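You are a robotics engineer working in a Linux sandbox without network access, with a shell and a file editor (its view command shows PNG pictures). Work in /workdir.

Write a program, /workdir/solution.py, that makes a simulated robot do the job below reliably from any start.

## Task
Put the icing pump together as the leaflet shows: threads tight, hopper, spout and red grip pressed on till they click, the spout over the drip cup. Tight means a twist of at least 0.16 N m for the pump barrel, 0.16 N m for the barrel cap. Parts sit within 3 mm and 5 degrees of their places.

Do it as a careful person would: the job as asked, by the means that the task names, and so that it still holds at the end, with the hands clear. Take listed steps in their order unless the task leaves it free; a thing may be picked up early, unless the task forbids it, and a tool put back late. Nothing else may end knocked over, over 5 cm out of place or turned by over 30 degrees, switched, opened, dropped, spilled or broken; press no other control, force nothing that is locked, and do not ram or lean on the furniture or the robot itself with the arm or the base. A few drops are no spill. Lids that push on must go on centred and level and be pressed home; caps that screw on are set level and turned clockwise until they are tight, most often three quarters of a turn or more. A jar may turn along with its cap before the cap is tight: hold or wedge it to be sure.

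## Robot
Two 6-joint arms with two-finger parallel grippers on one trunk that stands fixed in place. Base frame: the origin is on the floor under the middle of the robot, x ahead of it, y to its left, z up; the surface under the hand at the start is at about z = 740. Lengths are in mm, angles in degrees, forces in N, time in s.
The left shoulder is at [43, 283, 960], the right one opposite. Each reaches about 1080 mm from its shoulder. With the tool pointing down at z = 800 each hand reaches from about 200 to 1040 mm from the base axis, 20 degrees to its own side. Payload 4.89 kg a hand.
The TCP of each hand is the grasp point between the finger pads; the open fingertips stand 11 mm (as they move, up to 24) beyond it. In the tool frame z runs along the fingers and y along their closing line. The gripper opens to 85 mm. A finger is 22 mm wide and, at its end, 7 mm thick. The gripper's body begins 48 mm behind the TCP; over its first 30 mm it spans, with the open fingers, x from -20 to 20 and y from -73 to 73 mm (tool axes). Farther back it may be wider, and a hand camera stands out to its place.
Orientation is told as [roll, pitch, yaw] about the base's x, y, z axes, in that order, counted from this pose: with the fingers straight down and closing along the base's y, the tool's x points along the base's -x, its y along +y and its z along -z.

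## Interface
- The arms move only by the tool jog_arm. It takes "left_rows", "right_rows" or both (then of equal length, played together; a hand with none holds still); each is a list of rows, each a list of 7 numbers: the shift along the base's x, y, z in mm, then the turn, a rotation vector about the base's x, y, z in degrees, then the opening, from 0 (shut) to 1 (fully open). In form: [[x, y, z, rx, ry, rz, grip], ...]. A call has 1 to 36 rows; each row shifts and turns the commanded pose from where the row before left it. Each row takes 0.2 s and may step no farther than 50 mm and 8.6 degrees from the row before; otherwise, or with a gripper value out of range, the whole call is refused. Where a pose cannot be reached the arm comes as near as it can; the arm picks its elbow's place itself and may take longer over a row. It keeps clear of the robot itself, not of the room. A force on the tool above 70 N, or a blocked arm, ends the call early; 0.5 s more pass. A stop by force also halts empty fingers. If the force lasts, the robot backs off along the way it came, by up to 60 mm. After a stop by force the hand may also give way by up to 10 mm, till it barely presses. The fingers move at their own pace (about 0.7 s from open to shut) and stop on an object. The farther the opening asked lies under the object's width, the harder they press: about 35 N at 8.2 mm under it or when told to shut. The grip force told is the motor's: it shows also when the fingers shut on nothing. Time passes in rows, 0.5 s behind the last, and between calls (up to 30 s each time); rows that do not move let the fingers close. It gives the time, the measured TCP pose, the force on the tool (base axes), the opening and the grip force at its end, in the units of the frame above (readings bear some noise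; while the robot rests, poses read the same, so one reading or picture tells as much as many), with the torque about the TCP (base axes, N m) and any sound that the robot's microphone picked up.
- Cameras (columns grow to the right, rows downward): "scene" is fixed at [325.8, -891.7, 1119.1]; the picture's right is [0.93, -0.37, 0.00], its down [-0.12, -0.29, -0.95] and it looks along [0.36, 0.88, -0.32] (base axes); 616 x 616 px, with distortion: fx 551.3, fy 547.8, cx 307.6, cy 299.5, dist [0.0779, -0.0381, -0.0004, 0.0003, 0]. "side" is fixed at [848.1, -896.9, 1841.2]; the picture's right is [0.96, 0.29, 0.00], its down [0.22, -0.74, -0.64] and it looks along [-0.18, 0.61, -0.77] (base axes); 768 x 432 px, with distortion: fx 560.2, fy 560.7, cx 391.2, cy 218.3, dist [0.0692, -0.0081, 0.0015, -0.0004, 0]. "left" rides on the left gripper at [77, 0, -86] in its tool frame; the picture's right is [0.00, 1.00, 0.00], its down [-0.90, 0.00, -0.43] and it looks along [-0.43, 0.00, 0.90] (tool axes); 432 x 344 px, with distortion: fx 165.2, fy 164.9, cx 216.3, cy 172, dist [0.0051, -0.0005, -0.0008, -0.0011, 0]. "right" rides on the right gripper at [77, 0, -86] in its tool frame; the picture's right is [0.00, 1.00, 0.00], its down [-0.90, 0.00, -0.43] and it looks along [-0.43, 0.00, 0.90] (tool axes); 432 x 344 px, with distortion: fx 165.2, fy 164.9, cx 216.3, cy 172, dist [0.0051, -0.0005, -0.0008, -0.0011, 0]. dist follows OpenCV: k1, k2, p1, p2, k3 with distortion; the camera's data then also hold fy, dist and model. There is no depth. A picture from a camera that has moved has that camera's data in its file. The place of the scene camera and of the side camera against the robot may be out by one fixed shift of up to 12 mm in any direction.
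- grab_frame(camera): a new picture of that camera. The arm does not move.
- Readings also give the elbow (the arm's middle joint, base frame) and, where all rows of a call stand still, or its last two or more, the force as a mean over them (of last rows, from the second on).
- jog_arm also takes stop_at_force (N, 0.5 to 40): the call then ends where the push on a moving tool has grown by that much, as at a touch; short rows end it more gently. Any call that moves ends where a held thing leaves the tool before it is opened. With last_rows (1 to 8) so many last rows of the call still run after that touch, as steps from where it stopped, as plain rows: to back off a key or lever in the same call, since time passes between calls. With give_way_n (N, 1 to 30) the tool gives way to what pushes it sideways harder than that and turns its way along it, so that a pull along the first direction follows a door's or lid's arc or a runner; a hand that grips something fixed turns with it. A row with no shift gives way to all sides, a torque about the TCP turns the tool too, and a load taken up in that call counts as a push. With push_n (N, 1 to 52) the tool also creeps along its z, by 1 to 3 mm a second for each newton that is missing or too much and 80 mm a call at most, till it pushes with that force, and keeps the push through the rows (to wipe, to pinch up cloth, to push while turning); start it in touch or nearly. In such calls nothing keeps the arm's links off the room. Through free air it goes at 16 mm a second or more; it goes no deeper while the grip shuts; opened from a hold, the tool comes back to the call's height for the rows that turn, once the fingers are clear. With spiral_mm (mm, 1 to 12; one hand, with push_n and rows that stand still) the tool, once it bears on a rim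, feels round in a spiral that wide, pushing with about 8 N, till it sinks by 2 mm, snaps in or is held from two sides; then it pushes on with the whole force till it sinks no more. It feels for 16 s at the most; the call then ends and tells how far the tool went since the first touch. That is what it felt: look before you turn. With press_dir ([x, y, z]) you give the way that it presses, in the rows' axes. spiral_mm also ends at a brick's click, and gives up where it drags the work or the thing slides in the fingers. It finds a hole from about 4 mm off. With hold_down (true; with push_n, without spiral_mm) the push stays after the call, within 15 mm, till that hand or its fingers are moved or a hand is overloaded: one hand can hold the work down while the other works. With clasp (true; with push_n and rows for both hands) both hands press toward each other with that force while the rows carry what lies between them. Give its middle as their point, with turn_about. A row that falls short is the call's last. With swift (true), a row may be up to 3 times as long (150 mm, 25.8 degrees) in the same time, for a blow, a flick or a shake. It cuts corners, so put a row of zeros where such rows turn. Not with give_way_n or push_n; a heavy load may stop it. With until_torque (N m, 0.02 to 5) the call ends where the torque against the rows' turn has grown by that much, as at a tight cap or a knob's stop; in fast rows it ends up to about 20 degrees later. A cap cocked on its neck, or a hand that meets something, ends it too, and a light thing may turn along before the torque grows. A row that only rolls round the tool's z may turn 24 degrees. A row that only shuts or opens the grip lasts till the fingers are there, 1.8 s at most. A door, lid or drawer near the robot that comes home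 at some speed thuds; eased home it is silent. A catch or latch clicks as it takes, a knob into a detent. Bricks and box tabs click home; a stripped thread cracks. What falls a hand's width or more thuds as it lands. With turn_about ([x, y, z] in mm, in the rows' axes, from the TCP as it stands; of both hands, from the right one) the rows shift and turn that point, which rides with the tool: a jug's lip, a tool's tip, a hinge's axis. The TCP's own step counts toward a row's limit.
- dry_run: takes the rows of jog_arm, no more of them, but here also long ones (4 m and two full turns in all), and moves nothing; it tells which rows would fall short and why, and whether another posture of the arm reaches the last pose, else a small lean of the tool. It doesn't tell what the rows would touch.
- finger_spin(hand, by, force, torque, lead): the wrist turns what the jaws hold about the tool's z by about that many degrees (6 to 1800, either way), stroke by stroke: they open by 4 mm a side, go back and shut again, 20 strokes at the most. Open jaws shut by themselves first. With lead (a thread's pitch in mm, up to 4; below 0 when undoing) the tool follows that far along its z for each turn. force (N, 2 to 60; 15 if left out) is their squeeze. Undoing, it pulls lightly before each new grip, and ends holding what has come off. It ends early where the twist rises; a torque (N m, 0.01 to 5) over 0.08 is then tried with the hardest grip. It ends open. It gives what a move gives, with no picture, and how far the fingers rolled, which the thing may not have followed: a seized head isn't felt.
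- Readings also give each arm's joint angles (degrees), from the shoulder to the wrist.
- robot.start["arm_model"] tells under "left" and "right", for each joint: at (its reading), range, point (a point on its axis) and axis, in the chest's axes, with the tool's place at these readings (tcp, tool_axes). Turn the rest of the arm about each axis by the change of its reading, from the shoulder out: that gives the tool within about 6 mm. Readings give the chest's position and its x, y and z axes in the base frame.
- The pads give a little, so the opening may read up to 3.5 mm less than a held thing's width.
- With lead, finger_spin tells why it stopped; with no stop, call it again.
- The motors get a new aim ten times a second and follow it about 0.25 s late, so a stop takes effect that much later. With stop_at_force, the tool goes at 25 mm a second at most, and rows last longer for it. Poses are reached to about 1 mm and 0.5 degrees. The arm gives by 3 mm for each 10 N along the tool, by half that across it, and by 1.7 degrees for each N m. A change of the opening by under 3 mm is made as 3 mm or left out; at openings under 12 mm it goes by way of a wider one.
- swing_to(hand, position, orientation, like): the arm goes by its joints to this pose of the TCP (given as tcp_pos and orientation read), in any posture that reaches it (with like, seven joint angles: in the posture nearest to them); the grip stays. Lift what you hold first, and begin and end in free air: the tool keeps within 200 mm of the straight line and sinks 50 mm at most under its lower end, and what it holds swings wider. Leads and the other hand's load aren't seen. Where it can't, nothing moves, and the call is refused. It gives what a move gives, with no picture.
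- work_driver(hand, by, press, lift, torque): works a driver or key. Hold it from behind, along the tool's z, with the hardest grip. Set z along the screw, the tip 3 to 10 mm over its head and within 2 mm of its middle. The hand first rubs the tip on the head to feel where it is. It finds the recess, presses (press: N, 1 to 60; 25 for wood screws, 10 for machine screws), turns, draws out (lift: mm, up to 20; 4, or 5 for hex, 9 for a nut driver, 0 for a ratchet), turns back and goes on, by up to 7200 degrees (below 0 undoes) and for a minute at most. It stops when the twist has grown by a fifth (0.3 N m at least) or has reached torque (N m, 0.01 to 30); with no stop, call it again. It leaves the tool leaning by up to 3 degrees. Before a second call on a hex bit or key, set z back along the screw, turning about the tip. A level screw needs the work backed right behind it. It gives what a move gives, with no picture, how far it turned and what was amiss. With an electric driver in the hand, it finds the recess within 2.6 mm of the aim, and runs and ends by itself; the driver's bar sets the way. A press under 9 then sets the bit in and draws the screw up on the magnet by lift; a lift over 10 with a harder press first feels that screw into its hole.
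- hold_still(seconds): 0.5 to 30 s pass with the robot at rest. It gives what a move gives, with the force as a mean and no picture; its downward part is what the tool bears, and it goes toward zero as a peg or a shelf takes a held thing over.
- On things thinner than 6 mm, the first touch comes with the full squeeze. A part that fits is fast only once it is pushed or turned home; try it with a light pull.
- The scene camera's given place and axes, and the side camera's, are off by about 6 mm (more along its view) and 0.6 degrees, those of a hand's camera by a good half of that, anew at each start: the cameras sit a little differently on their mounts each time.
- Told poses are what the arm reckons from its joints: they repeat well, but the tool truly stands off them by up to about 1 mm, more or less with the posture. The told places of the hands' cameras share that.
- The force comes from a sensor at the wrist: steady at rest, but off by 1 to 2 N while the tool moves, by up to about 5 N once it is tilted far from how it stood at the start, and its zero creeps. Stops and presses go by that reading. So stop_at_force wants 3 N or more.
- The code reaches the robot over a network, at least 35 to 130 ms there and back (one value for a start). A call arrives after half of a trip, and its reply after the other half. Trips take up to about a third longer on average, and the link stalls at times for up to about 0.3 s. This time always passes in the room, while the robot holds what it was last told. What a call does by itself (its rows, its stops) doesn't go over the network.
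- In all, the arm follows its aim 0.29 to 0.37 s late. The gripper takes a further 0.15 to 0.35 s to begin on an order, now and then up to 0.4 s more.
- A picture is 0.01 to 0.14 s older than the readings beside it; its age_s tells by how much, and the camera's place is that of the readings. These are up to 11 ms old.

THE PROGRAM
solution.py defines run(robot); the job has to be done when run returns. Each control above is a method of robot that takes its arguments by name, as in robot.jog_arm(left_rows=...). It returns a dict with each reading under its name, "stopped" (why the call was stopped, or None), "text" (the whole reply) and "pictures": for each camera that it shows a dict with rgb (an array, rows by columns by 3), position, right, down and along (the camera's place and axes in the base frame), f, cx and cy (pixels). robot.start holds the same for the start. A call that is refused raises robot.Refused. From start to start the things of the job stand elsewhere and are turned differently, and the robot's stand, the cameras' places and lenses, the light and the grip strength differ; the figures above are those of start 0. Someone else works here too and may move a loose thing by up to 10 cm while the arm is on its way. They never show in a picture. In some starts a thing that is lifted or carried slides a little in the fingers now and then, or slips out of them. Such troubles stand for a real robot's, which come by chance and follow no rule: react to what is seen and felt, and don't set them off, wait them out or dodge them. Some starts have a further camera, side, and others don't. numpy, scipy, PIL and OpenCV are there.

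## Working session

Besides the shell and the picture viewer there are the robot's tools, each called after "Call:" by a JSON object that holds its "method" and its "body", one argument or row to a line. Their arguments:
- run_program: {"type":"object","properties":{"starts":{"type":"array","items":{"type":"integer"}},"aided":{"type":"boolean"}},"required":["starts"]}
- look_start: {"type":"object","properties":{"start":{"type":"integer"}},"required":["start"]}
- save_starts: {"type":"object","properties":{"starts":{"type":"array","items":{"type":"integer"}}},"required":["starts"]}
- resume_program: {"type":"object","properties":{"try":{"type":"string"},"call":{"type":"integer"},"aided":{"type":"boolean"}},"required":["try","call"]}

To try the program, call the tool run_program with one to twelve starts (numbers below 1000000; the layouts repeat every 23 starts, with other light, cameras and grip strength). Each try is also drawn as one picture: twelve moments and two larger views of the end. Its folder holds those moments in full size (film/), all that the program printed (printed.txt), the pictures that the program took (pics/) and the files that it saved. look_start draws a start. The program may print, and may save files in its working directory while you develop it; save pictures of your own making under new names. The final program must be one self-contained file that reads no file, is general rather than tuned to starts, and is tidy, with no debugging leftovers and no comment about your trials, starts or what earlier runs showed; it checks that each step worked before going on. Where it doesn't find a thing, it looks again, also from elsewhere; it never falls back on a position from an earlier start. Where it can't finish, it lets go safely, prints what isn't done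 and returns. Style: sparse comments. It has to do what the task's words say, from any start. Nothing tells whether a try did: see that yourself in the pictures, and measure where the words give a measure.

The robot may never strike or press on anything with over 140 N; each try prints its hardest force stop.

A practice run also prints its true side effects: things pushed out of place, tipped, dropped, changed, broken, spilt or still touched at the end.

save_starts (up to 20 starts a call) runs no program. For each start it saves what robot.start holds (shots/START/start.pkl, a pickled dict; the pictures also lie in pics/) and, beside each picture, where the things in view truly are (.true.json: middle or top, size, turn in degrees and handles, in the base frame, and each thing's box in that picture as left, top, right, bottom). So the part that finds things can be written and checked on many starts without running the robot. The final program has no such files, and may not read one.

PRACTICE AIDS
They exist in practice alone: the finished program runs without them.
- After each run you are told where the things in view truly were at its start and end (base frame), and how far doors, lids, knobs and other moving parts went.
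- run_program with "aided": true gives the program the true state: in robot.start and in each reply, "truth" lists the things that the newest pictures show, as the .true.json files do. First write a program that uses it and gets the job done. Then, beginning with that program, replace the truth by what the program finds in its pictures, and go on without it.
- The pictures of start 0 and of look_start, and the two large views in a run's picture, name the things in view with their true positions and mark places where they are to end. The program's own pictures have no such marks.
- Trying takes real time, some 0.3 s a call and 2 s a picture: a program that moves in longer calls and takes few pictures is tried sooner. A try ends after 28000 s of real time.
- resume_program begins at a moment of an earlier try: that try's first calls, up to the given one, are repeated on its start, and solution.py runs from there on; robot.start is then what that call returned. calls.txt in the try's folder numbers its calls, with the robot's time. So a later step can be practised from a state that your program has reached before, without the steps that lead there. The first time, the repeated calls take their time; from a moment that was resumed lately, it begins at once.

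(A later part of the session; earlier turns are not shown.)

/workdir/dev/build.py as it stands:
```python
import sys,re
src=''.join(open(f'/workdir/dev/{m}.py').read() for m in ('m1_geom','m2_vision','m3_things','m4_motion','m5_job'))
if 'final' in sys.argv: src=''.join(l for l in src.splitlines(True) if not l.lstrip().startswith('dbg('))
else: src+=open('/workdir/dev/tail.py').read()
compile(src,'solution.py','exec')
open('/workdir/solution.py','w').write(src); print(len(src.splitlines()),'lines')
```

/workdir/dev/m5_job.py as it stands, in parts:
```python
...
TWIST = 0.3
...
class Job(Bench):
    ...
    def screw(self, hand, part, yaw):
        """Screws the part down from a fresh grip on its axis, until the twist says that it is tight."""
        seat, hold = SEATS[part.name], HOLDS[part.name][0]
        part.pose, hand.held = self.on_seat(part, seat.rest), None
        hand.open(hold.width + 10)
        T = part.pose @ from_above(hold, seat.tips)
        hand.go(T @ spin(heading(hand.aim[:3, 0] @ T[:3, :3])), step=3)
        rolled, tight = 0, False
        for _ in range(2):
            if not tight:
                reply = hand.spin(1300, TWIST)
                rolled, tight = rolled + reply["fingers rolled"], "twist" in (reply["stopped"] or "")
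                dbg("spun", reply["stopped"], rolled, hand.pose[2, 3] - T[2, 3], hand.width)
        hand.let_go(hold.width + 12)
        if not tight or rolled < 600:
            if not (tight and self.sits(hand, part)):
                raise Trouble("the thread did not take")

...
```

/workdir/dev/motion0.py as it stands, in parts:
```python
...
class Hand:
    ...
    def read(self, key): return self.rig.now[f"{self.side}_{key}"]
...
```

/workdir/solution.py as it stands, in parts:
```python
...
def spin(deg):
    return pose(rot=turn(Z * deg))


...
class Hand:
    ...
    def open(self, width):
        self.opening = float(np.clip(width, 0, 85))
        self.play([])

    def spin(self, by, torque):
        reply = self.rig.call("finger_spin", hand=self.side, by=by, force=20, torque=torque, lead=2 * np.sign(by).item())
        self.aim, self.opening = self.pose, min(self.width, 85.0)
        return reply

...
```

```bash
cd /workdir; cat dev/m4_motion.py dev/m3_things.py
```

```text
# ---------------------------------------------------------------- moving

SAFE = TABLE + 120


class Trouble(Exception):
    """A step went wrong in a way that another look and another try may put right."""


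class Room:
    """What a hand must keep clear of."""

    def __init__(self, things, floor, wall):
        self.floor, self.wall = floor, wall
        self.points = np.vstack([np.zeros((1, 3))] + [apply(t.pose, t.shape.skin) for t in things])
        self.tree = cKDTree(self.points)

    def arm(self, chain, poses, balls=BODY):
        """For a stack of tool poses: joint angles, the room to the arm's limits and the gap round its wrist and these balls."""
        q, slack, wrist = chain.solve(poses)
        centres = np.concatenate([carry(poses, balls[:, :3]), wrist], 1)
        gap = np.minimum(self.tree.query(centres, distance_upper_bound=110)[0], centres[..., 2] - self.floor(centres, 10))
        gap = np.minimum(gap, self.wall - centres[..., 0]) - np.r_[balls[:, 3], [62] * wrist.shape[1]]
        return q, slack, gap.min(1)

    def strain(self, chain, *stacks):
        """How awkward it is to take up these poses one after the other; infinite where it cannot be done."""
        worst = 0
        for poses in stacks:
            q, slack, gap = self.arm(chain, poses)
            cost = 0.3 * short_of(slack, 25) + 0.5 * short_of(gap, 30)
            worst = np.maximum(worst, np.where((slack > 4) & (gap > 5), cost, np.inf))
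        return worst

    def fingers(self, poses, width):
        """How near the fingers come to anything at any of these poses."""
        near = self.points[self.tree.query_ball_point(poses[0][:3, 3], 160)]
        return min(finger_distance(apply(inverse(T), near), width) for T in poses)


class Rig:
    """The robot, its newest readings and what it has heard."""

    def __init__(self, robot):
        self.robot, self.now, self.snaps = robot, robot.start, 0

    def call(self, control, **args):
        try:
            reply = getattr(self.robot, control)(**args)
        except self.robot.Refused as refusal:
            raise Trouble(f"{control} was refused: {refusal}") from refusal
        self.now = {**self.now, **reply}
        self.snaps += any(word in str(reply.get("heard")) for word in ("snap", "click"))
        return reply


class Hand:
    """One arm with its gripper and camera. held is the thing in it, and hold that thing's pose in the tool's frame."""

    def __init__(self, rig, side):
        self.rig, self.side, self.sign = rig, side, 1 if side == "left" else -1
        self.chain = Chain(rig.now["arm_model"][side], np.array(rig.now["chest position"]))
        self.camera, self.aim, self.opening = Camera(), self.pose, 85.0
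        self.held = self.hold = self.gripped = None

    @property
    def pose(self):
        now = self.rig.now
        return pose(now[f"{self.side}_tcp_pos"], Rotation.from_euler("xyz", now[f"{self.side}_orientation"], degrees=True).as_matrix() @ DOWN)

    @property
    def width(self):
        return self.rig.now[f"{self.side}_width"]

    def distance(self, points):
        return norm((points - self.chain.points[0])[..., :2])

    def view(self):
        picture = self.rig.call("grab_frame", camera=self.side)["pictures"][self.side]
        return View(picture, self.camera, self.width, [apply(self.hold, self.held.shape.hull)] if self.held else [])

    def play(self, path, still=1, **options):
        """Moves through these poses and tells why it stopped early, if it did."""
        rows, stopped = [], None
        for A, B in zip([self.aim] + path, path):
            rows.append([*(B[:3, 3] - A[:3, 3]), *turn_of(B[:3, :3] @ A[:3, :3].T), self.opening / 85])
        rows = np.array(rows + [[0] * 6 + [self.opening / 85]] * still).tolist()
        while rows and not stopped:
            stopped = self.rig.call("jog_arm", **{f"{self.side}_rows": rows[:36]}, **options)["stopped"]
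            rows = rows[36:]
        end = path[-1] if path else self.aim
        astray = stopped or "push_n" in options or norm(self.pose[:3, 3] - end[:3, 3]) > 1.5
        self.aim = self.pose if astray else blend(end, self.pose, 0.4 * bool(path))
        if self.held and ("left the tool" in (stopped or "") or self.width < self.gripped - 2.5):
            self.held.pose, name, self.held = self.pose @ self.hold, self.held.name, None
            raise Trouble(f"the {name} slipped out")
        return stopped

    def line(self, A, B, step):
        """Poses from A to B. Wide turns go by the joints, so that none runs into its limit."""
        qa, qb = self.chain.solve([A, B])[0]
        n = int(np.ceil(max(norm(B[:3, 3] - A[:3, 3]) / step, 1)))
        while True:
            shares = np.arange(1, n + 1) / n
            path = [blend(A, B, share) for share in shares]
            if abs(qb - qa)[3:].max() > 45:
                for T, rot in zip(path[:-1], self.chain.forward(qa + np.outer(shares, qb - qa))):
                    T[:3, :3] = rot
            widest = max(norm(turn_of(b[:3, :3] @ a[:3, :3].T)) for a, b in zip([A] + path, path))
            if widest <= 8:
                return path
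            n = max(n + 1, int(n * widest / 8))

    def go(self, B, step=25, path=None):
        """Goes to B through free air."""
        for _ in range(3):
            stopped = self.play(path or self.line(self.aim, B, step))
            if stopped and "left the tool" not in stopped:
                raise Trouble(f"the {self.side} hand was stopped: {stopped}")
            if not stopped and norm(self.pose[:3, 3] - B[:3, 3]) < 2 and angle(self.pose[:3, 0], B[:3, 0]) < 2:
                return
            path = None
        raise Trouble(f"the {self.side} hand did not get where it was sent")

    def feel(self, B, force=5, step=2):
        """Creeps towards B and tells whether it touched something on the way."""
        stopped = self.play(self.line(self.aim, B, step), stop_at_force=force)
        return self.feel(B, force, step) if "left the tool" in (stopped or "") else bool(stopped)

    def travel(self, B, room):
        """Goes up, over and down to B, no higher than it must."""
        balls = np.vstack([BODY, finger_balls(self.width), finger_balls(self.opening)])
        if self.held:
            skin = self.held.shape.skin
            balls = np.vstack([balls, np.pad(apply(self.hold, skin[::len(skin) // 120 + 1]), ((0, 0), (0, 1)))])
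        ends = np.array([self.aim, B])
        lifts = SAFE - (carry(ends, balls[:, :3])[..., 2] - balls[:, 3]).min(1)
        inward = unit((self.chain.points[0] - ends[:, :3, 3]) * [1, 1, 0])
        least = np.minimum(room.arm(self.chain, ends, balls)[2], 10) - 3
        for need, pull, rise in grid([18, 8], [0, 50, 110, 200], range(0, 240, 25)):
            a, b = (shifted(T, Z * max(0, lift + rise) + pull * way) for T, lift, way in zip(ends, lifts, inward))
            legs = [self.line(*pair, 25) for pair in ((ends[0], a), (a, b), (b, B))]
            for leg, enough in zip(legs, (least[0], need, least[1])):
                q, slack, gap = room.arm(self.chain, np.array(leg[:1] + leg), balls)
                if slack.min() < 0 or gap.min() < enough or abs(np.diff(q, axis=0)).max() > 40:
                    break
            else:
                return self.go(B, path=legs[0] + [a] + legs[1] + [b] + legs[2])
        raise Trouble(f"the {self.side} hand has no clear way")

    def open(self, width):
        self.opening = float(np.clip(width, 0, 85))
        self.play([])

    def spin(self, by, torque):
        reply = self.rig.call("finger_spin", hand=self.side, by=by, force=20, torque=torque, lead=2 * np.sign(by).item())
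        self.aim, self.opening = self.pose, min(self.width, 85.0)
        return reply

    def let_go(self, width):
        """Opens, leaving what it held where it is, and backs away along the fingers."""
        if self.held:
            self.held.pose, self.held = self.pose @ self.hold, None
        self.open(width)
        self.go(backed(self.aim, 50), step=12)


def view_pose(target, yaw, distance, lean):
    """The tool's pose from which its camera shows the target well clear of the fingers."""
    rot = turn(Z * yaw) @ turn(-Y * lean) @ DOWN
    return pose(target - rot @ (np.array([-0.14, 0, 0.99]) * distance + MOUNT[:3, 3]), rot)


def view_poses(hand, room, target, count=3, distance=200):
    """Poses that show the target from sides as far apart as the arm and the room allow."""
    ways = grid(range(0, 360, 20), distance + np.array([0, 40, 80]), [0, 15, 30])
    poses = np.array([view_pose(target, *way) for way in ways])
    q, slack, gap = room.arm(hand.chain, poses, np.vstack([BODY, finger_balls(85)]))
    sides = unit(carry(poses, MOUNT[None, :3, 3])[:, 0] - target)
    hidden = room.tree.query(target + sides[:, None] * np.arange(60, 200, 12)[:, None])[0].min(1) < 14
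    cost = (ways[:, 1] - distance) / 8 + abs(ways[:, 2] - 15) / 4 + 0.3 * short_of(slack, 20) + 25 * hidden
    cost[(slack < 4) | (gap < (75 if hand.held else 30))] = np.inf
    taken = []
    for _ in range(count):
        apart = np.min([angle(sides, sides[i]) for i in taken], 0) if taken else abs(q[:, 5]) / 20
        taken.append(np.argmin(cost - np.minimum(apart, 40)))
    now = hand.chain.solve(hand.aim)[0][0, 5]
    taken = sorted({i for i in taken if np.isfinite(cost[i])}, key=lambda i: q[i, 5] * -np.sign(now))
    return poses[taken]


# ---------------------------------------------------------------- choosing a grasp

# tool: the tool's pose in the part's frame; goal: where the part is to go; seats: whether that is its seat
Grasp = namedtuple("Grasp", "cost tool hold opening goal seats")
TIP_CORNERS = grid([-11, 11], [-1, 1], [0, -8])


def from_above(hold, tips):
    return pose([0, hold.offset, tips + fingertip(hold.width)], DOWN)


@lru_cache(maxsize=None)
def pad_places(hold, pitch):
    """Tool poses that meet the hold at this pitch to the part's axis, and how much of it each has well within the pads."""
    rot, band = turn(Y * pitch) @ DOWN, np.outer(np.arange(hold.low + 0.5, hold.high), Z) + Y * hold.offset
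    step = 1.0 if len(band) < 17 else 2.0
    tips = grid(np.arange(-16, 17, step), [hold.offset], np.arange(hold.low - 12, hold.high + 12, step))
    x, _, z = ((band - tips[:, None]) @ rot).transpose(2, 0, 1)
    weight = np.clip(np.minimum(np.minimum(11 - abs(x), -z), 32 + z) / 6, 0, 1)
    cover = weight.sum(1)
    merit = 3 * np.sqrt(np.minimum(cover, 20)) - (abs(x * weight).sum(1) + abs((z + 11) * weight).sum(1)) / (cover + 0.1) / 4
    poses = np.tile(pose(rot=rot), (len(tips), 1, 1))
    poses[:, :3, 3] = tips - rot[:, 2] * fingertip(hold.width)
    return poses[cover > 2.5], merit[cover > 2.5]


def tip_corners(width, opening):
    return np.vstack([TIP_CORNERS * [1, w / 2 + out, 1] + Z * fingertip(w) for w in (width, opening) for out in (0, 7)])


def candidates(part, floor, rests):
    """Grasps that keep off the floor, where the part lies and at each rest; without rests, the grasps that fit it."""
    found, up = [], part.pose[2, :3]
    for hold in HOLDS[part.name][:None if rests else 1]:
        corners = tip_corners(hold.width, hold.width + 12)
        for pitch in range(-180, 180, 5) if rests else [0]:
            poses, merits = pad_places(hold, pitch)
            if not rests:
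                poses = np.array([from_above(hold, SEATS[part.name].tips + higher) for higher in (0, 1, 2, 3.5)])
                merits = 12 - np.arange(len(poses))
            for side in hold.sides or heading(up) + np.arange(0, 360, 15) if len(poses) else ():
                here = part.pose @ spin(side)
                rot = (here @ poses[0])[:3, :3]
                if rot[2, 2] > -0.48 or abs(rot[2, 1]) > 0.45:
                    continue
                gap = floor.gap(carry(here @ poses, corners), 3)
                cost = (angle(rot[:, 2], -Z) / 25) ** 2 + 40 * rot[2, 1] ** 2 - merits + short_of(gap, 4) * bool(rests)
                for rest in rests or [None]:
                    lower, extra = gap, 0
                    if rests:
                        rest = rest @ spin(-side * part.round)
                        there = rest @ spin(side) @ poses
                        if there[0, 2, 2] > -0.48 or abs(there[0, 2, 1]) > 0.3:
                            continue
                        lower = np.minimum(gap, carry(there, corners)[..., 2].min(1))
                        extra = (angle(there[0, :3, 2], -Z) / 25) ** 2 + short_of(lower, 4) + min(tilt_of(rest), 40) / 3
                    total = np.where(lower > 1.2, cost + extra, np.inf)
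                    order = np.argsort(total)[:np.isfinite(total).sum()]
                    order = order[np.unique(poses[order, 2, 3] // (6 if rests else 0.5), return_index=True)[1]]
                    found += [(total[i], spin(side) @ poses[i], hold, rest) for i in order]
    return found


def best_place(hand, room, goals, tool, width, costs=0, lift=50):
    """Of these poses for a part that is held with this tool pose, the one that is easiest to reach, and its cost."""
    poses = goals @ tool
    strain = costs + room.strain(hand.chain, poses, backed(poses, 50), shifted(poses, Z * lift))
    best = np.inf, None
    for i in np.argsort(strain)[:24]:
        if strain[i] < best[0]:
            gap = room.fingers([poses[i], backed(poses[i], 15), backed(poses[i], 35), shifted(poses[i], Z * 20)], width)
            cost = strain[i] + short_of(gap, 12)
            if gap > 2 and cost < best[0]:
                best = cost, goals[i]
    return best


def plan_grasp(hand, part, room, rests, places, lift=50):
    """The best way to take the part and put it down again. places(rest) gives poses that it may go to, and their costs."""
    found = candidates(part, room.floor, rests)
    if not found:
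        return None
    poses = part.pose @ np.array([f[1] for f in found])
    costs = np.array([f[0] for f in found]) + room.strain(hand.chain, poses, backed(poses, 50), shifted(poses, Z * 45))
    own, best, tried = part.shape.skin, None, 0
    for i in np.argsort(costs):
        if not np.isfinite(costs[i]) or tried > 40 or best and costs[i] >= best.cost:
            break
        _, tool, hold, rest = found[i]
        mine, way_in = apply(inverse(tool), own), [poses[i], backed(poses[i], 15), backed(poses[i], 35)]
        if finger_distance(mine, hold.width + 3) < 0.5:
            continue
        gaps = []
        for opening in (hold.width + 16, hold.width + 9):
            to_own = min(finger_distance(mine + Z * back, opening) for back in (0, 12, 24))
            gaps.append((min(room.fingers(way_in, opening), to_own + 5 if to_own > 1.5 else 0), opening))
        gap, opening = max(gaps)
        cost = costs[i] + short_of(gap, 12)
        if gap > 2.5 and not (best and cost >= best.cost):
            tried += 1
            goals, extra = places(rest)
            more, goal = best_place(hand, room, goals, tool, hold.width + 10, extra, lift)
            if goal is not None and not (best and cost + more >= best.cost):
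                best = Grasp(cost + more, tool, hold, opening, goal, not rests)
    return best


# ---------------------------------------------------------------- the things of the job

TABLE = 740.0


class Thing:
    """A thing to be found. ups: the directions in it that can point up at rest; core: points inside it of its colour."""

    def __init__(self, name, shape, colour, core, ups=((0, 0, 1),), yaws=None, tries=60000, sure=0.35, reversible=False):
        self.name, self.shape, self.colour, self.tries, self.sure, self.reversible = name, shape, colour, tries, sure, reversible
        self.pose, self.flat = None, False
        self.core = np.vstack([circle(r, z, 99) for r, z in core]) if len(core[0]) == 2 else np.array(core, float)
        self.round = yaws is None
        self.telling = 2 if self.round else 1
        self.rests = []
        for up in unit(ups):
            turns = [0] if self.round and abs(up[2]) > 0.99 else range(0, 360, 15) if self.round else yaws
            self.rests.append(turn(np.outer(turns, Z)) @ swing(up, Z))

    @cached_property
    def lying(self):
        """Its poses on its side, on a floor at height 0."""
        rots = [rots[0] @ turn(Z * a) for rots in self.rests if abs(rots[0][2, 2]) < 0.7 for a in (0, 180)[:1 + self.round]]
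        return [self.grounded(rot) for rot in rots]

    @cached_property
    def standing(self):
        """Its upright pose, and those that lean so little that it rights itself when it is let go."""
        skin = self.shape.skin
        weight = skin.mean(0)
        tipping = np.degrees(np.arctan2(norm(skin[skin[:, 2] < 0.5, :2]).max() - norm(weight[:2]), weight[2]))
        return [self.grounded(turn(Y * lean)) for lean in (0, 10, -10, 20, -20, 30, -30) if abs(lean) < 0.6 * tipping]

    def grounded(self, rot):
        return pose(-Z * (self.shape.hull @ rot[2]).min(), rot)

    @property
    def middle(self):
        return apply(self.pose, self.shape.centre)


def turned(name, shape, colour, core, tilts, **more):
    return Thing(name, shape, colour, core, [turn(Y * t) @ Z for t in tilts], **more)


class Floor:
    """The height of what things can rest on: the table, and the flat tops of the things on it."""

    def __init__(self, things):
        self.things = things

    def __call__(self, pts, margin=1.0):
        z = np.full(pts.shape[:-1], TABLE)
        for thing in self.things:
            if thing.pose is not None:
                xy = apply(inverse(thing.pose), pts)[..., :2]
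                for low, high in thing.shape.boxes:
                    over = ((xy > low[:2] - margin) & (xy < high[:2] + margin)).all(-1)
                    z[over] = np.maximum(z[over], TABLE + high[2] + 0.3)
        return z

    def gap(self, pts, margin=0.0):
        return (pts[..., 2] - self(pts, margin)).min(-1)


def make_base():
    shape = Shape().box([-128.9, -79, 7], [128.9, 79, 15.4], trim=8).box([-110.4, 0, 18.5], [110.4, 60, 48.9])
    shape.lathe([(18, 49.8), (18.1, 73.9), (13.7, 73.9), (13.7, 49.8)], pose([-78, 30, 0]), soft=(3,))
    shape.lathe([(0, 49.9), (15.6, 49.9), (15.7, 59), (0, 59)], pose([10, 30, 0]))
    shape.lathe([(13.1, 49.8), (13.2, 73.1), (8.6, 73.1), (8.6, 49.8)], pose([85, 30, 0]), soft=(3,))
    shape.lathe([(30.3, 18), (30, 23.2), (24.7, 23.2), (24.7, 18)], pose([85, -46, 0]))
    return Thing("base", shape, "maroon", grid(np.linspace(-115, 40, 8), [-65, -40], [15]), yaws=range(0, 360, 4), tries=90000)


def make_board(name, peg, r, top):
    shape = Shape().box([-129.2, -139.2, 0.5], [129.2, 139.2, 10], trim=4)
    shape.lathe([(0, 10), (r, 10), (r, top), (0, top)], pose([*peg, 0]))
    core = grid([-122, -60, 60, 122], [-132, -60, 60, 132], [10])
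    return Thing(name, shape, "slate", core, yaws=range(-134, -44, 4), tries=90000)


def make_leaflet():
    shape, corners = Shape(), [(-210, -96, 0), (210, -96, 0), (210, 92, 263), (-210, 92, 263)]
    shape.lines = list(zip(corners, corners[1:] + corners[:1]))
    sheet = grid(np.linspace(-210, 210, 71), np.linspace(0, 1, 55)) @ [[1, 0, 0], [0, 188, 263]] - [0, 96, 0]
    shape.sheets = [sheet, sheet[::9] * [1, 1, 0]]
    return Thing("leaflet", shape, "white", grid([-204, 204], [0.05, 0.15, 0.25, 0.35]) @ [[1, 0, 0], [0, 188, 263]] - [0, 96, 0],
                 yaws=range(-100, -79, 2), tries=90000)


def make_parts():
    barrel = Shape().lathe([(16.7, 0), (22.4, 0), (22.4, 14.2), (19.9, 14.2), (16.7, 14.2)], soft=(4,))
    barrel.lathe([(19.9, 14), (19.9, 63)], soft=(0, 1), clear=True).lathe([(16.4, 62.7), (19.9, 62.7), (19.9, 75), (16.4, 75)], soft=(0,))
    piston = Shape().lathe([(0, 0), (13.5, 0), (15.2, 2), (15.2, 14.3), (3.85, 14.3), (3.85, 99.5), (0, 99.5)], soft=(2,))
    cap = Shape().lathe([(4.6, 11.5), (22, 11.5), (22, 0), (24.8, 0), (24.8, 15.9), (4.3, 15.9)])
    collar = Shape().lathe([(4.2, 0), (11.8, 0), (11.8, 13.9), (4.2, 13.9)])
    grip = Shape().lathe([(0, 12), (4.3, 12), (4.3, 0), (11, 0), (11, 11.8), (16.5, 14), (17.8, 16.5), (17.9, 23.3), (16.8, 25.5),
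                          (12.2, 29), (0, 30)], soft=(1, 5, 6, 7, 8, 9))
    inlet = Shape().lathe([(0, 0), (10, 0), (11.9, 2), (11.9, 12), (6.5, 13.4), (6, 37.7), (0, 37.7)], soft=(2,))
    outlet = Shape().lathe([(0, 0), (6, 0), (8, 2), (8, 12), (6.2, 13.4), (5.5, 37.7), (0, 37.7)], soft=(2,))
    ring = Shape().lathe([(18.5, 0), (25.9, 0), (25.9, 8.6), (18.5, 8.2)])
    cup = Shape().lathe([(0, 0), (22.8, 0), (24.4, 1.5), (24.6, 30.1), (20.7, 30.1), (21, 3.5), (0, 3.5)], soft=(2,))
    spout = Shape().lathe([(0, 25), (15, 25), (15, 0), (17.9, 0), (17.9, 44), (16.8, 46.3), (5, 52), (0, 52)], soft=(1, 4, 6))
    bend = [(12 * np.cos(t) - 12, 60 + 12 * np.sin(t)) for t in np.radians([0, 30, 60, 90])]
    tube = [(0, y, z) for y, z in [(0, 52)] + bend + [(-76 - y, z) for y, z in bend[::-1]] + [(-76, 44)]]
    for a, b in zip(tube, tube[1:]):
        spout.rod(a, b, 4.9)
    hopper = Shape().lathe([(18, 0), (23.4, 0), (23.5, 23.2), (17.9, 23.1)])
    hopper.lathe([(22.3, 23.3), (43.4, 50.4), (43.5, 83.4)], soft=(0, 2), clear=True)
    hopper.lathe([(44.5, 83.4), (44.6, 88.2), (40.2, 88.2), (43.5, 83.4)], soft=(0, 3))
    lid = Shape().lathe([(0, 0), (37.5, 0), (39.6, 2), (39.6, 8), (46, 8), (46.2, 11.6), (9, 11.6), (9.8, 30), (0, 30)], soft=(2, 3))
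    parts = [
        turned("barrel", barrel, "grey", [(10, 30), (10, 50)], (0, 92, 180), sure=0.25),
        turned("piston", piston, "white", [(11, 7)], (0, 97)),
        turned("cap", cap, "black", [(12, 14), (20, 14)], (0, 90, 180)),
        turned("collar", collar, "yellow", [(9, 4), (9, 10)], (0, 90), tries=15000, reversible=True),
        turned("grip", grip, "red", [(8, 6), (14, 20)], (0, 66, 90, 180), tries=15000),
        turned("inlet valve", inlet, "red", [(8, 7), (3, 28)], (0, 103, 180), tries=15000),
        turned("outlet valve", outlet, "green", [(5, 7), (3, 28)], (0, 96, 180), tries=15000),
        turned("ring", ring, "blue", [(22, 3), (22, 6)], (0, 90), tries=15000, reversible=True),
        turned("cup", cup, "white", [(22, 25), (12, 2)], (0, 90, 180)),
        Thing("spout", spout, "grey", [(10, 15), (10, 35)], [(0, 0, 1), (1, 0.17, 0), (-1, 0.17, 0)], range(0, 360, 12), 90000, 0.25),
        turned("hopper", hopper, "grey", [(21, 12)], (0, 68, 180), sure=0.27),
        turned("lid", lid, "white", [(20, 9), (40, 9)], (0, 154), sure=0.25),
    ]
    return {p.name: p for p in parts}


# Where a part is gripped: its width there, from low to high along its axis, how far off the axis, from which sides
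# if not from any, and the opening to ask for. The first hold of each part is the one it is fitted with.
Hold = namedtuple("Hold", "width low high offset sides squeeze", defaults=(0, None, 0))
HOLDS = {
    "barrel": [Hold(40, 17, 75)],
    "piston": [Hold(7.8, 17, 99), Hold(30.4, 2, 14)],
    "cap": [Hold(49.6, 0, 16)],
    "collar": [Hold(23.6, 0, 14)],
    "grip": [Hold(35.8, 15, 25), Hold(22, 0, 11)],
    "inlet valve": [Hold(12.7, 15, 38), Hold(23.8, 2, 13)],
    "outlet valve": [Hold(12, 15, 38), Hold(16, 2, 13)],
    "ring": [Hold(51.8, 0, 9, squeeze=47.3)],
    "cup": [Hold(49, 2, 30)],
    "spout": [Hold(10, 55, 75, sides=(90, -90)), Hold(35.8, 0, 44)],
    "hopper": [Hold(4.8, 60, 88, offset=-42)],
    "lid": [Hold(19.6, 13, 30)],
}

# A part's place on the base, in the leaflet's order. Heights of its foot: where it is clear of all below, where it
# rests loosely and where it ends. tips: the height on the part that the fingertips reach down to.
class Seat(namedtuple("Seat", "x y clear rest home tips fixing")):
    @property
    def lift(self):
        return self.clear + 22 - self.rest


SEATS = {
    "barrel": Seat(10, 30, 60, 56, 50, 50, "screw"),
    "piston": Seat(10, 30, 125, 60, 60, 73, None),
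    "cap": Seat(10, 30, 160, 121, 115, 3.5, "screw"),
    "collar": Seat(10, 30, 160, 131, 131, 3, None),
    "grip": Seat(10, 30, 160, 149.3, 148, 10, "press"),
    "inlet valve": Seat(-78, 30, 74, 50, 50, 27, None),
    "outlet valve": Seat(85, 30, 74, 50, 50, 27, None),
    "ring": Seat(-78, 30, 88, 50, 50, 2, None),
    "cup": Seat(85, -46, 24, 18, 18, 14, None),
    "spout": Seat(85, 30, 88, 51.3, 50.3, 54, "press"),
    "hopper": Seat(-78, 30, 88, 60.3, 59, 70, "press"),
    "lid": Seat(-78, 30, 147, 140, 140, 15, None),
}
```

```bash
cd /workdir; sed -n '165,260p' runs/016_start25/printed.txt | cut -c1-260; echo; grep -n -B8 -A6 "grip missed" runs/016_start0/printed.txt | cut -c1-260
```

```text
  [430 p128 1221s] track spout [ 551.4 -305.7  753.3] t99 {err [ 53.4 110.3   1.3] 9} [0.00 0.08 0.08 0.07 0.06 0.14] False
  [476 p150 1314s] guess spout [ 498.4 -415.3  751.5] t88 {err [ 0.4  0.7 -0.5] -2} [0.56 0.34 0.11 0.08 0.05 0.04]
  [483 p153 1340s] track spout [ 498.2 -415.8  752.2] t89 {err [0.2 0.2 0.2] -1} [0.61 0.61 0.33 0.22 0.06 0.09] False
  [489 p156 1355s] track spout [ 498.3 -415.8  752.4] t89 {err [0.3 0.2 0.4] -1} [0.63 0.63 0.36 0.31 0.20 0.09] False
  [489 p156 1355s] plan right [1.20 [35.80 0 44 0 None 0] 51.80 False 60.00 150.69 [ 472.8  -404.33  740.  ] 0.00]
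  [492 p157 1364s] pre-grasp spout [ 497.6 -415.5  753. ] t90 {err [-0.4  0.5  1. ] 0} 0.44 [-0.51  0.07  1.02]
  [495 p157 1371s] gripped 35.30 36.30
  [499 p158 1380s] in hand spout [ 502.3 -420.7  818.5] t1 {err [ 0.3  0.3 -0.5] 1} 0.41 0.49 [-0.25  0.02 -0.01] [-0.01 -0.54  0.01] 0.69
  [501 p158 1385s] set down spout [ 501.3 -420.1  779.1] t0 {err [0.3 0.9 0.1] 0} [ 0.4   0.55 -0.33]
  [510 p161 1406s] track spout [ 501.7 -420.4  779.5] t0 {err [0.7 0.6 0.5] 0} [0.67 0.67 0.33 0.33 0.31 0.10] True
  [510 p161 1406s] plan right [0.10 [10 55 75 0 [90 -90] 0] 26 True 0.00 180.00 [746.75 118.   791.32] 0.01]
  [513 p162 1416s] pre-grasp spout [ 501.3 -420.5  779.5] t0 {err [0.3 0.5 0.5] 0} 0.53 [-0.34  0.08  0.  ]
  [516 p162 1422s] gripped 10.10 35.80
  [520 p163 1432s] hover base base [662.2  88.3 780.4] t0 {err [0.2 1.3 3.4] 0} 0.59 [0.15 1.12] 1.16
  [520 p163 1432s] in hand spout [747.7  86.2 888.3] t2 {err [-0.3  1.2  1.3] -0} 0.22 0.41 [ 2.75 -0.01  0.6 ] [-0.01  1.75  0.  ] 3.42
  [520 p163 1432s] SLID
  [522 p163 1437s] down 27.42 [ 0.13 -0.93]
  [523 p163 1443s] stopped stopped in row 3 (right hand): it sank and bears again, or is held from two sides; the commanded pose is now the measured one
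  [525 p163 1445s] SPIRAL stopped in row 3 (right hand): it sank and bears again, or is held from two sides; the commanded pose is now the measured one 4.62 [ 0.31 -2.22]
  [528 p164 1450s] hover base base [662.2  88.2 780.4] t0 {err [0.2 1.2 3.4] 0} 0.61 [0.18 1.09] 1.27
  [528 p164 1450s] in hand spout [746.9  86.6 885.3] t3 {err [-0.1  1.6  2.3] -1} 0.19 0.41 [ 3.59 -0.03  1.72] [-0.    2.81 -0.  ] 6.03
  [528 p164 1450s] SLID
  [530 p164 1457s] down 1.87 [0.17 0.51]
spout: the right hand did not get where it was sent
  [538 p165 1488s] in hand spout [ 499.9 -420.2  816.5] t4 {err [ 1.9  0.8 -0.5] -0} 0.21 0.24 [ 2.65 -0.05  0.77] [ 0.    3.26 -0.02] 5.72
  [540 p165 1493s] set down spout [ 500.2 -420.5  781.1] t0 {err [2.2 0.5 2.1] -4} [0.18 0.49 1.67]
  [550 p168 1514s] track spout [ 498.  -418.2  779.5] t0 {err [-0.  -0.2  0.5] 0} [0.67 0.67 0.35 0.35 0.34 0.10] True
  [550 p168 1514s] plan right [0.10 [10 55 75 0 [90 -90] 0] 26 True 0.00 180.00 [746.75 118.   791.32] 0.01]
  [553 p169 1527s] pre-grasp spout [ 497.8 -418.   779.5] t0 {err [-0.2  0.   0.5] 0} 0.44 [-0.17  0.27  0.  ]
  [556 p169 1533s] gripped 10.10 36.00
  [560 p170 1543s] hover base base [661.9  88.4 780.4] t0 {err [-0.1  1.4  3.4] 0} 0.61 [-0.16  1.2 ] 1.24
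  [560 p170 1543s] in hand spout [746.9  86.1 888.6] t0 {err [-0.1  1.1 -1.4] 0} 0.36 0.39 [ 0.15 -0.03  0.73] [-0.01  0.01 -0.  ] 0.76
  [562 p170 1550s] down -0.50 [0.09 0.89]
  [563 p170 1552s] heard snap
  [563 p170 1552s] pushed 24 2 869.30 10.10
  [567 p171 1557s] sits spout [746.8  85.7 830.2] t0 {err [-0.2  0.7  0.2] 0} False 0.45 [-0.09  0.17  0.33] 0.48 0.14
  [567 p171 1557s] ===== hopper
  [574 p174 1578s] base base [661.9  85.9 780.4] t0 {err [-0.1 -1.1  3.4] 0} 0.56 [-0.12 -1.29]
  [580 p177 1595s] track hopper [793.8 494.3 794.1] t0 {err [ 0.8 -0.7  0.1] 0} [0.57 0.57 0.29 0.28 0.26 0.08] True
  [580 p177 1595s] plan left [-11.80 [4.80 60 88 -42 None 0] 20.80 True 0.00 180.00 [583.74 115.35 800.28] 0.01]
  [583 p178 1607s] pre-grasp hopper [793.5 494.4 794.1] t0 {err [ 0.5 -0.6  0.1] 0} 0.50 [-0.22  0.07  0.  ]
  [586 p178 1613s] gripped 5.00 34.00
  [590 p179 1622s] hover base base [662.6  85.6 780.4] t0 {err [ 0.6 -1.4  3.4] 0} 0.56 [ 0.64 -0.22] 1.27
  [590 p179 1622s] in hand hopper [583.3 115.9 893.2] t0 {err [-0.7 -1.1  0.2] 0} 0.41 0.46 [-0.55 -0.02  0.64] [ 0.01 -0.29  0.  ] 0.94
  [592 p179 1628s] down 0.57 [-0.19  0.56]
  [598 p179 1640s] touch [-0.21  0.05 -0.2 ]
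  [599 p179 1642s] heard snap
  [599 p179 1642s] pushed 24 3 900.70 78.10
  [600 p179 1643s] stopped stopped in row 4 (left hand): the held thing left the tool; the commanded pose is now the measured one
  [602 p180 1644s] sits hopper [584.3 115.5 842.9] t0 {err [ 0.3 -0.5 -0.1] 0} False 0.44 [ 0.77  0.18 -0.19] 0.60 0.30
  [602 p180 1644s] ===== lid
  [609 p183 1660s] track lid [524.4 381.5 753.2] t0 {err [ 0.4 -0.5 -1.8] 0} [0.57 0.57 0.57 0.15 0.13 0.15] False
  [609 p183 1660s] plan left [-9.00 [19.60 13 30 0 None 0] 35.60 True 0.00 179.81 [583.72 115.35 879.98] 0.01]
  [612 p184 1669s] pre-grasp lid [524.4 381.7 753.3] t1 {err [ 0.4 -0.3 -1.7] 1} 0.63 [0.07 0.11 0.06]
  [615 p184 1675s] gripped 19.40 35.70
  [619 p185 1683s] hover base base [661.   86.2 780.4] t0 {err [-1.  -0.8  3.4] 0} 0.55 [-0.91  0.3 ] 1.09
  [619 p185 1683s] in hand lid [583.9 115.5 926.1] t3 {err [-0.1 -0.5 -1.9] -0} 0.26 0.58 [ 0.06 -0.01 -1.84] [ 0.    2.59 -0.  ] 3.95
  [619 p185 1683s] SLID
  [621 p185 1688s] down -0.33 [0.46 0.18]
  [624 p186 1691s] sits lid [583.9 115.1 894.3] t1 {err [-0.1 -0.9 -0.7] 1} False 0.63 [ 0.37 -0.25 -0.68] 0.76 0.54
The pump is assembled. cpu 143

83-  [221 p69 716s] pushed 24 1 941.40 0.00
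84-  [224 p70 718s] sits grip [634.3  33.5 904.5] t0 {err [0.3 0.5 1.5] 0} False 0.43 [-0.26 -0.18  1.45] 1.49 0.08
85-  [224 p70 718s] ===== inlet valve
86-  [232 p73 740s] base base [647.4  61.3 780.4] t0 {err [-0.6  0.3  3.4] 0} 0.53 [-0.88 -0.29]
87-  [238 p76 756s] track inlet valve [494.7 189.9 758.8] t0 {err [-0.3 -0.1 -0.2] 0} [0.64 0.63 0.23 0.22 0.17 0.17] True
88-  [238 p76 756s] plan left [-2.90 [12.70 15 38 0 None 0] 28.70 True 0.00 180.00 [720.27  20.51 790.01] 0.02]
89-  [242 p77 768s] pre-grasp inlet valve [495.2 189.9 758.8] t0 {err [ 0.2 -0.1 -0.2] 0} 0.42 [ 0.5 -0.  -0. ]
90-  [245 p77 774s] gripped 0.00 25.90
91:inlet valve: the grip missed
92-  [254 p80 794s] track inlet valve [435.9 230.8 758.9] t0 {err [-0.1 -0.2 -0.1] 0} [0.00 0.62 0.23 0.19 0.16 0.16] True
93-  [260 p83 808s] track inlet valve [435.7 230.5 758.8] t0 {err [-0.3 -0.5 -0.2] 0} [0.65 0.65 0.24 0.12 0.10 0.11] True
94-  [260 p83 808s] plan left [-2.90 [12.70 15 38 0 None 0] 28.70 True 0.00 180.00 [720.27  20.51 790.01] 0.02]
95-  [264 p84 823s] pre-grasp inlet valve [435.5 230.7 758.8] t0 {err [-0.5 -0.3 -0.2] 0} 0.43 [-0.25  0.2  -0.  ]
96-  [267 p84 829s] gripped 12.80 34.90
97-  [272 p85 841s] hover base base [647.6  61.3 780.4] t0 {err [-0.4  0.3  3.4] 0} 0.51 [0.23 0.02] 0.44
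```

```bash
cd /workdir; python - <<'E'
import re
p='dev/m5_job.py'; s=open(p).read()
s=s.replace("""        for _ in range(2):
            if not tight:
                reply = hand.spin(1300, TWIST)""","""        for _ in range(3):
            if not tight:
                reply = hand.spin(1500, TWIST)""")
open(p,'w').write(s)
E
python dev/build.py; cp solution.py tmp/sol_017.py
```

```text
1572 lines
```

Call:
{"method": "run_program", "body": {
  "starts": [17,28,32,41,43,44,45,27,34,36,26,30],
  "aided": true
}}

```text
start 17: the program ran to its end; ended at 1479 s after 561 calls; force stops 0; side effects: none; picture: runs/017_start17/film.png
truly, at the start (base frame, mm): pump base middle [602.0, 25.0, 777.0], turned 46.0 degrees; inlet valve middle [569.0, 444.0, 769.0], turned 175.0 degrees; outlet valve middle [619.0, 223.0, 769.0], turned -142.0 degrees; gasket ring middle [641.0, 366.0, 754.0], turned 99.0 degrees; hopper lid middle [490.0, 363.0, 755.0], turned 178.0 degrees; drip cup middle [686.0, 218.0, 765.0], turned 169.0 degrees; piston middle [672.0, -284.0, 800.0], turned -166.0 degrees; stroke collar middle [518.0, -331.0, 751.0], turned 85.0 degrees; hopper middle [720.0, 458.0, 794.0], turned 96.0 degrees; pump barrel middle [765.0, -212.0, 787.0], turned -88.0 degrees; barrel cap middle [513.0, -189.0, 753.0], turned -54.0 degrees; plunger grip middle [554.0, -420.0, 765.0], turned -10.0 degrees; spout middle [819.0, -307.0, 757.0], turned -149.0 degrees; barrel board middle [677.0, -291.0, 756.0], turned -88.0 degrees; hopper board middle [677.0, 336.0, 751.0], turned -92.0 degrees; pump leaflet middle [935.0, 30.0, 873.0], turned -90.0 degrees
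truly, at the end (base frame, mm): pump base middle [602.0, 25.0, 777.0], turned 46.0 degrees; inlet valve middle [526.0, -10.0, 809.0], turned 88.0 degrees; outlet valve middle [640.0, 107.0, 809.0], turned 15.0 degrees; gasket ring middle [526.0, -11.0, 794.0], turned -61.0 degrees; hopper lid middle [526.0, -11.0, 895.0], turned -119.0 degrees; drip cup middle [693.0, 54.0, 773.0], turned -142.0 degrees; piston middle [587.0, 54.0, 850.0], turned -45.0 degrees; stroke collar middle [588.0, 53.0, 878.0], turned 74.0 degrees; hopper middle [526.0, -10.0, 843.0], turned 141.0 degrees; pump barrel middle [587.0, 53.0, 828.0], turned -35.0 degrees; barrel cap middle [587.0, 53.0, 863.0], turned 128.0 degrees; plunger grip middle [587.0, 54.0, 903.0], turned 4.0 degrees; spout middle [663.0, 84.0, 830.0], turned 46.0 degrees; hopper board middle [677.0, 336.0, 751.0], turned -92.0 degrees
p154 1284s] in hand spout [663.6  85.3 890.7] t0 {err [-0.4  0.3  1.7] -1} 0.38 0.46 [ 1.03  0.   -1.07] [ 0.   -0.14  0.  ] 1.73
  [483 p154 1292s] down 0.18 [ 0.29 -0.03]
  [484 p154 1294s] heard snap
  [484 p154 1294s] pushed 24 2 869.70 10.10
  [488 p155 1298s] sits spout [662.7  84.3 830.1] t0 {err [-0.3  0.3  0.1] 0} False 0.50 [-0.25  0.61  0.28] 0.79 0.64
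  [488 p155 1298s] ===== hopper
  [498 p158 1326s] base base [601.7  24.5 780.4] t0 {err [-0.3 -0.5  3.4] 0} 0.65 [-0.67 -0.22]
  [504 p161 1343s] track hopper [719.9 457.2 794.1] t0 {err [-0.1 -0.8  0.1] 0} [0.56 0.56 0.26 0.26 0.11 0.08] True
  [504 p161 1343s] plan left [-11.80 [4.80 60 88 -42 None 0] 20.80 True 0.00 180.00 [526.03 -10.86 800.29] 0.00]
  [507 p162 1350s] pre-grasp hopper [720.1 457.5 794.1] t0 {err [ 0.1 -0.5  0.1] 0} 0.50 [0.2  0.29 0.  ]
  [510 p162 1356s] gripped 4.30 35.10
  [514 p163 1366s] hover base base [600.6  24.1 780.4] t0 {err [-1.4 -0.9  3.4] 0} 0.54 [-1.12 -0.38] 1.34
  [514 p163 1366s] in hand hopper [526.7 -11.7 892.7] t0 {err [-0.3  1.3 -0.3] 0} 0.29 0.35 [-0.13 -0.04  0.82] [ 0.02  0.22 -0.  ] 1.09
  [516 p163 1371s] down 13.56 [-0.2  -0.58]
  [520 p163 1393s] SPIRAL None 0.79 [1.21 1.82]
  [526 p163 1403s] touch [ 0.08  0.07 -0.11]
  [527 p163 1406s] heard snap
  [527 p163 1406s] pushed 24 3 900.80 76.00
  [528 p163 1407s] stopped stopped in row 3 (left hand): the held thing left the tool; the commanded pose is now the measured one
  [530 p164 1408s] sits hopper [525.1 -10.5 845. ] t0 {err [-0.9 -0.5  2. ] 0} False 0.58 [-0.42  0.62  1.91] 2.15 0.38
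  [530 p164 1408s] ===== lid
  [537 p167 1425s] track lid [490.  362.5 753.1] t1 {err [ 0.  -0.5 -1.9] 1} [0.57 0.57 0.14 0.14 0.11 0.14] False
  [537 p167 1425s] plan left [-9.00 [19.60 13 30 0 None 0] 35.60 True 0.00 179.45 [526.02 -10.87 879.99] 0.00]
  [540 p168 1432s] pre-grasp lid [490.3 362.5 753.1] t1 {err [ 0.3 -0.5 -1.9] 1} 0.50 [0.35 0.01 0.03]
  [543 p168 1438s] gripped 19.60 38.20
  [547 p169 1447s] hover base base [600.7  24.7 780.4] t0 {err [-1.3 -0.3  3.4] 0} 0.00 [-1.06  0.14] 1.15
  [553 p172 1461s] base base [601.6  24.1 780.4] t0 {err [-0.4 -0.9  3.4] 0} 0.60 [-0.13 -0.43]
  [555 p173 1465s] in hand lid [525.8 -10.9 924.1] t1 {err [-0.2  0.1 -0.9] -0} 0.55 0.62 [ 0.6  -0.05 -0.5 ] [ 0.01  0.66 -0.  ] 1.14
  [557 p173 1469s] down -1.43 [ 0.66 -0.13]
  [560 p174 1472s] sits lid [525.9 -11.2 894. ] t0 {err [-0.1 -0.2 -1. ] 0} False 0.60 [ 0.12  0.13 -1.03] 1.05 0.18
The pump is assembled. cpu 135

start 28: the program ran to its end; ended at 1362 s after 479 calls; force stops 0; side effects: none; picture: runs/017_start28/film.png
truly, at the start (base frame, mm): pump base middle [582.0, 46.0, 777.0], turned 29.0 degrees; inlet valve middle [584.0, 223.0, 769.0], turned 21.0 degrees; outlet valve middle [681.0, 215.0, 769.0], turned 29.0 degrees; gasket ring middle [665.0, 325.0, 754.0], turned -90.0 degrees; hopper lid middle [555.0, 383.0, 765.0], turned 163.0 degrees; drip cup middle [742.0, 246.0, 765.0], turned -4.0 degrees; piston middle [713.0, -174.0, 800.0], turned -170.0 degrees; stroke collar middle [537.0, -335.0, 757.0], turned 2.0 degrees; hopper middle [750.0, 400.0, 794.0], turned -90.0 degrees; pump barrel middle [656.0, -426.0, 767.0], turned -61.0 degrees; barrel cap middle [817.0, -395.0, 755.0], turned -80.0 degrees; plunger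 grip middle [552.0, -452.0, 755.0], turned 67.0 degrees; spout middle [824.0, -301.0, 758.0], turned 58.0 degrees; barrel board middle [675.0, -280.0, 756.0], turned -90.0 degrees; hopper board middle [675.0, 340.0, 751.0], turned -90.0 degrees; pump leaflet middle [942.0, 61.0, 873.0], turned -89.0 degrees
truly, at the end (base frame, mm): pump base middle [582.0, 46.0, 777.0], turned 29.0 degrees; inlet valve middle [498.0, 36.0, 809.0], turned -172.0 degrees; outlet valve middle [641.0, 114.0, 809.0], turned 169.0 degrees; gasket ring middle [498.0, 35.0, 794.0], turned -149.0 degrees; hopper lid middle [498.0, 35.0, 895.0], turned -162.0 degrees; drip cup middle [677.0, 47.0, 773.0], turned 45.0 degrees; piston middle [577.0, 77.0, 850.0], turned -33.0 degrees; stroke collar middle [576.0, 77.0, 878.0], turned 155.0 degrees; hopper middle [499.0, 35.0, 843.0], turned -50.0 degrees; pump barrel middle [576.0, 78.0, 828.0], turned -178.0 degrees; barrel cap middle [576.0, 78.0, 863.0], turned 4.0 degrees; plunger grip middle [577.0, 77.0, 903.0], turned -161.0 degrees; spout middle [657.0, 85.0, 830.0], turned 28.0 degrees; hopper board middle [675.0, 340.0, 751.0], turned -90.0 degrees
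35.00
  [409 p126 1193s] hover base base [582.   46.5 780.4] t0 {err [0.  0.5 3.4] 0} 0.57 [-0.4   0.82] 1.29
  [409 p126 1193s] in hand spout [657.7  85.  890.7] t0 {err [ 0.7 -0.   0.7] 0} 0.38 0.40 [ 0.78  0.04 -0.88] [-0.    0.12  0.01] 1.21
  [411 p126 1200s] down -0.02 [0.25 0.35]
  [412 p126 1202s] heard snap
  [412 p126 1202s] pushed 24 2 869.50 10.00
  [416 p127 1207s] sits spout [657.8  84.3 830.3] t0 {err [ 0.8 -0.7  0.3] 0} False 0.48 [-0.1   0.31  0.43] 0.80 0.83
  [416 p127 1207s] ===== hopper
  [425 p130 1234s] base base [580.8  46.4 780.4] t0 {err [-1.2  0.4  3.4] 0} 0.56 [-1.64  0.67]
  [432 p133 1253s] track hopper [749.  400.4 794.2] t0 {err [-1.   0.4  0.2] 0} [0.52 0.52 0.26 0.19 0.13 0.08] True
  [432 p133 1253s] plan left [-11.80 [4.80 60 88 -42 None 0] 20.80 True 0.00 180.00 [497.97  35.26 800.33] 0.02]
  [436 p134 1265s] pre-grasp hopper [749.  400.8 794.2] t0 {err [-1.   0.8  0.2] 0} 0.40 [-0.04  0.33  0.  ]
  [439 p134 1272s] gripped 4.80 32.10
  [444 p135 1287s] hover base base [580.7  46.9 780.4] t0 {err [-1.3  0.9  3.4] 0} 0.60 [-0.12  0.54] 0.68
  [444 p135 1287s] in hand hopper [496.6  35.4 893.1] t1 {err [-1.4 -0.6 -0.9] 1} 0.22 0.38 [-1.98 -0.03  1.02] [ 0.02 -0.51  0.  ] 2.33
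  [444 p135 1287s] SLID
  [446 p135 1294s] down -0.73 [-0.69 -0.23]
  [452 p135 1305s] touch [ 0.09 -0.14 -0.04]
  [453 p135 1307s] heard snap
  [453 p135 1307s] pushed 24 3 900.40 78.00
  [454 p135 1308s] stopped stopped in row 3 (left hand): the held thing left the tool; the commanded pose is now the measured one
  [456 p136 1309s] sits hopper [498.6  35.3 843.7] t0 {err [-0.4  0.3  0.7] 0} False 0.44 [ 0.18 -0.35  0.55] 0.81 0.46
  [456 p136 1309s] ===== lid
  [463 p139 1326s] track lid [554.6 383.5 763.1] t0 {err [-0.4  0.5 -1.9] 0} [0.50 0.51 0.16 0.14 0.12 0.14] False
  [463 p139 1326s] plan left [-9.00 [19.60 13 30 0 None 0] 35.60 True 0.00 179.51 [498.    35.25 880.03] 0.02]
  [466 p140 1333s] pre-grasp lid [554.3 382.9 763.7] t1 {err [-0.7 -0.1 -1.3] 1} 0.60 [-0.28 -0.43  0.56]
  [469 p140 1339s] gripped 19.20 34.50
  [473 p141 1348s] hover base base [580.6  46.4 780.4] t0 {err [-1.4  0.4  3.4] 0} 0.53 [-0.2   0.01] 0.36
  [473 p141 1348s] in hand lid [497.6  35.  924.9] t1 {err [-0.4  0.  -1.1] 0} 0.35 0.46 [ 0.12  0.04 -1.21] [-0.01  1.29  0.  ] 2.25
  [475 p141 1352s] down -1.20 [-0.27 -0.3 ]
  [478 p142 1356s] sits lid [498.1  34.7 894.9] t1 {err [ 0.1 -0.3 -0.1] 1} False 0.47 [-0.41 -0.38 -0.13] 0.52 0.87
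The pump is assembled. cpu 124

start 32: the program ran to its end; ended at 1254 s after 455 calls; force stops 0; side effects: none; picture: runs/017_start32/film.png
truly, at the start (base frame, mm): pump base middle [540.0, 179.0, 777.0], turned -1.0 degrees; inlet valve middle [477.0, 376.0, 750.0], turned -95.0 degrees; outlet valve middle [742.0, 458.0, 769.0], turned -11.0 degrees; gasket ring middle [628.0, 331.0, 754.0], turned -50.0 degrees; hopper lid middle [502.0, 463.0, 761.0], turned 8.0 degrees; drip cup middle [754.0, 369.0, 765.0], turned -92.0 degrees; piston middle [604.0, -136.0, 800.0], turned -121.0 degrees; stroke collar middle [511.0, -142.0, 747.0], turned 69.0 degrees; hopper middle [669.0, 561.0, 794.0], turned 19.0 degrees; pump barrel middle [605.0, -322.0, 762.0], turned -68.0 degrees; barrel cap middle [529.0, 47.0, 748.0], turned 79.0 degrees; plunger grip middle [741.0, -322.0, 755.0], turned 173.0 degrees; spout middle [863.0, -245.0, 752.0], turned -85.0 degrees; barrel board middle [678.0, -142.0, 756.0], turned -89.0 degrees; hopper board middle [671.0, 447.0, 751.0], turned -92.0 degrees
truly, at the end (base frame, mm): pump base middle [540.0, 179.0, 777.0], turned -1.0 degrees; inlet valve middle [463.0, 209.0, 809.0], turned 173.0 degrees; outlet valve middle [626.0, 209.0, 809.0], turned -62.0 degrees; gasket ring middle [462.0, 210.0, 794.0], turned -28.0 degrees; hopper lid middle [462.0, 210.0, 895.0], turned 21.0 degrees; drip cup middle [625.0, 133.0, 773.0], turned 79.0 degrees; piston middle [551.0, 210.0, 850.0], turned -72.0 degrees; stroke collar middle [550.0, 209.0, 878.0], turned 10.0 degrees; hopper middle [462.0, 210.0, 843.0], turned 3.0 degrees; pump barrel middle [550.0, 209.0, 828.0], turned 68.0 degrees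; barrel cap middle [550.0, 209.0, 863.0], turned 163.0 degrees; plunger grip middle [551.0, 210.0, 903.0], turned 179.0 degrees; spout middle [625.0, 176.0, 830.0], turned 0.0 degrees; hopper board middle [671.0, 447.0, 751.0], turned -92.0 degrees
 1097s] gripped 10.10 38.20
  [388 p112 1107s] hover base base [538.6 178.  780.4] t0 {err [-1.4 -1.   3.4] 0} 0.58 [-0.22 -0.99] 1.47
  [388 p112 1107s] in hand spout [623.1 175.6 890.7] t2 {err [ 0.1 -1.4  0.7] 2} 0.28 0.33 [ 0.1   0.07 -1.53] [ 0.02 -1.4  -0.  ] 2.37
  [390 p112 1114s] down -0.03 [ 0.32 -0.4 ]
  [391 p112 1116s] heard snap
  [391 p112 1116s] pushed 24 2 869.50 10.10
  [395 p113 1121s] sits spout [624.3 176.4 828.5] t0 {err [-0.7  0.4 -1.5] 0} False 0.51 [ 0.12 -0.5  -1.35] 1.45 0.35
  [395 p113 1121s] ===== hopper
  [404 p116 1144s] base base [539.7 178.9 780.4] t0 {err [-0.3 -0.1  3.4] 0} 0.51 [ 0.88 -0.05]
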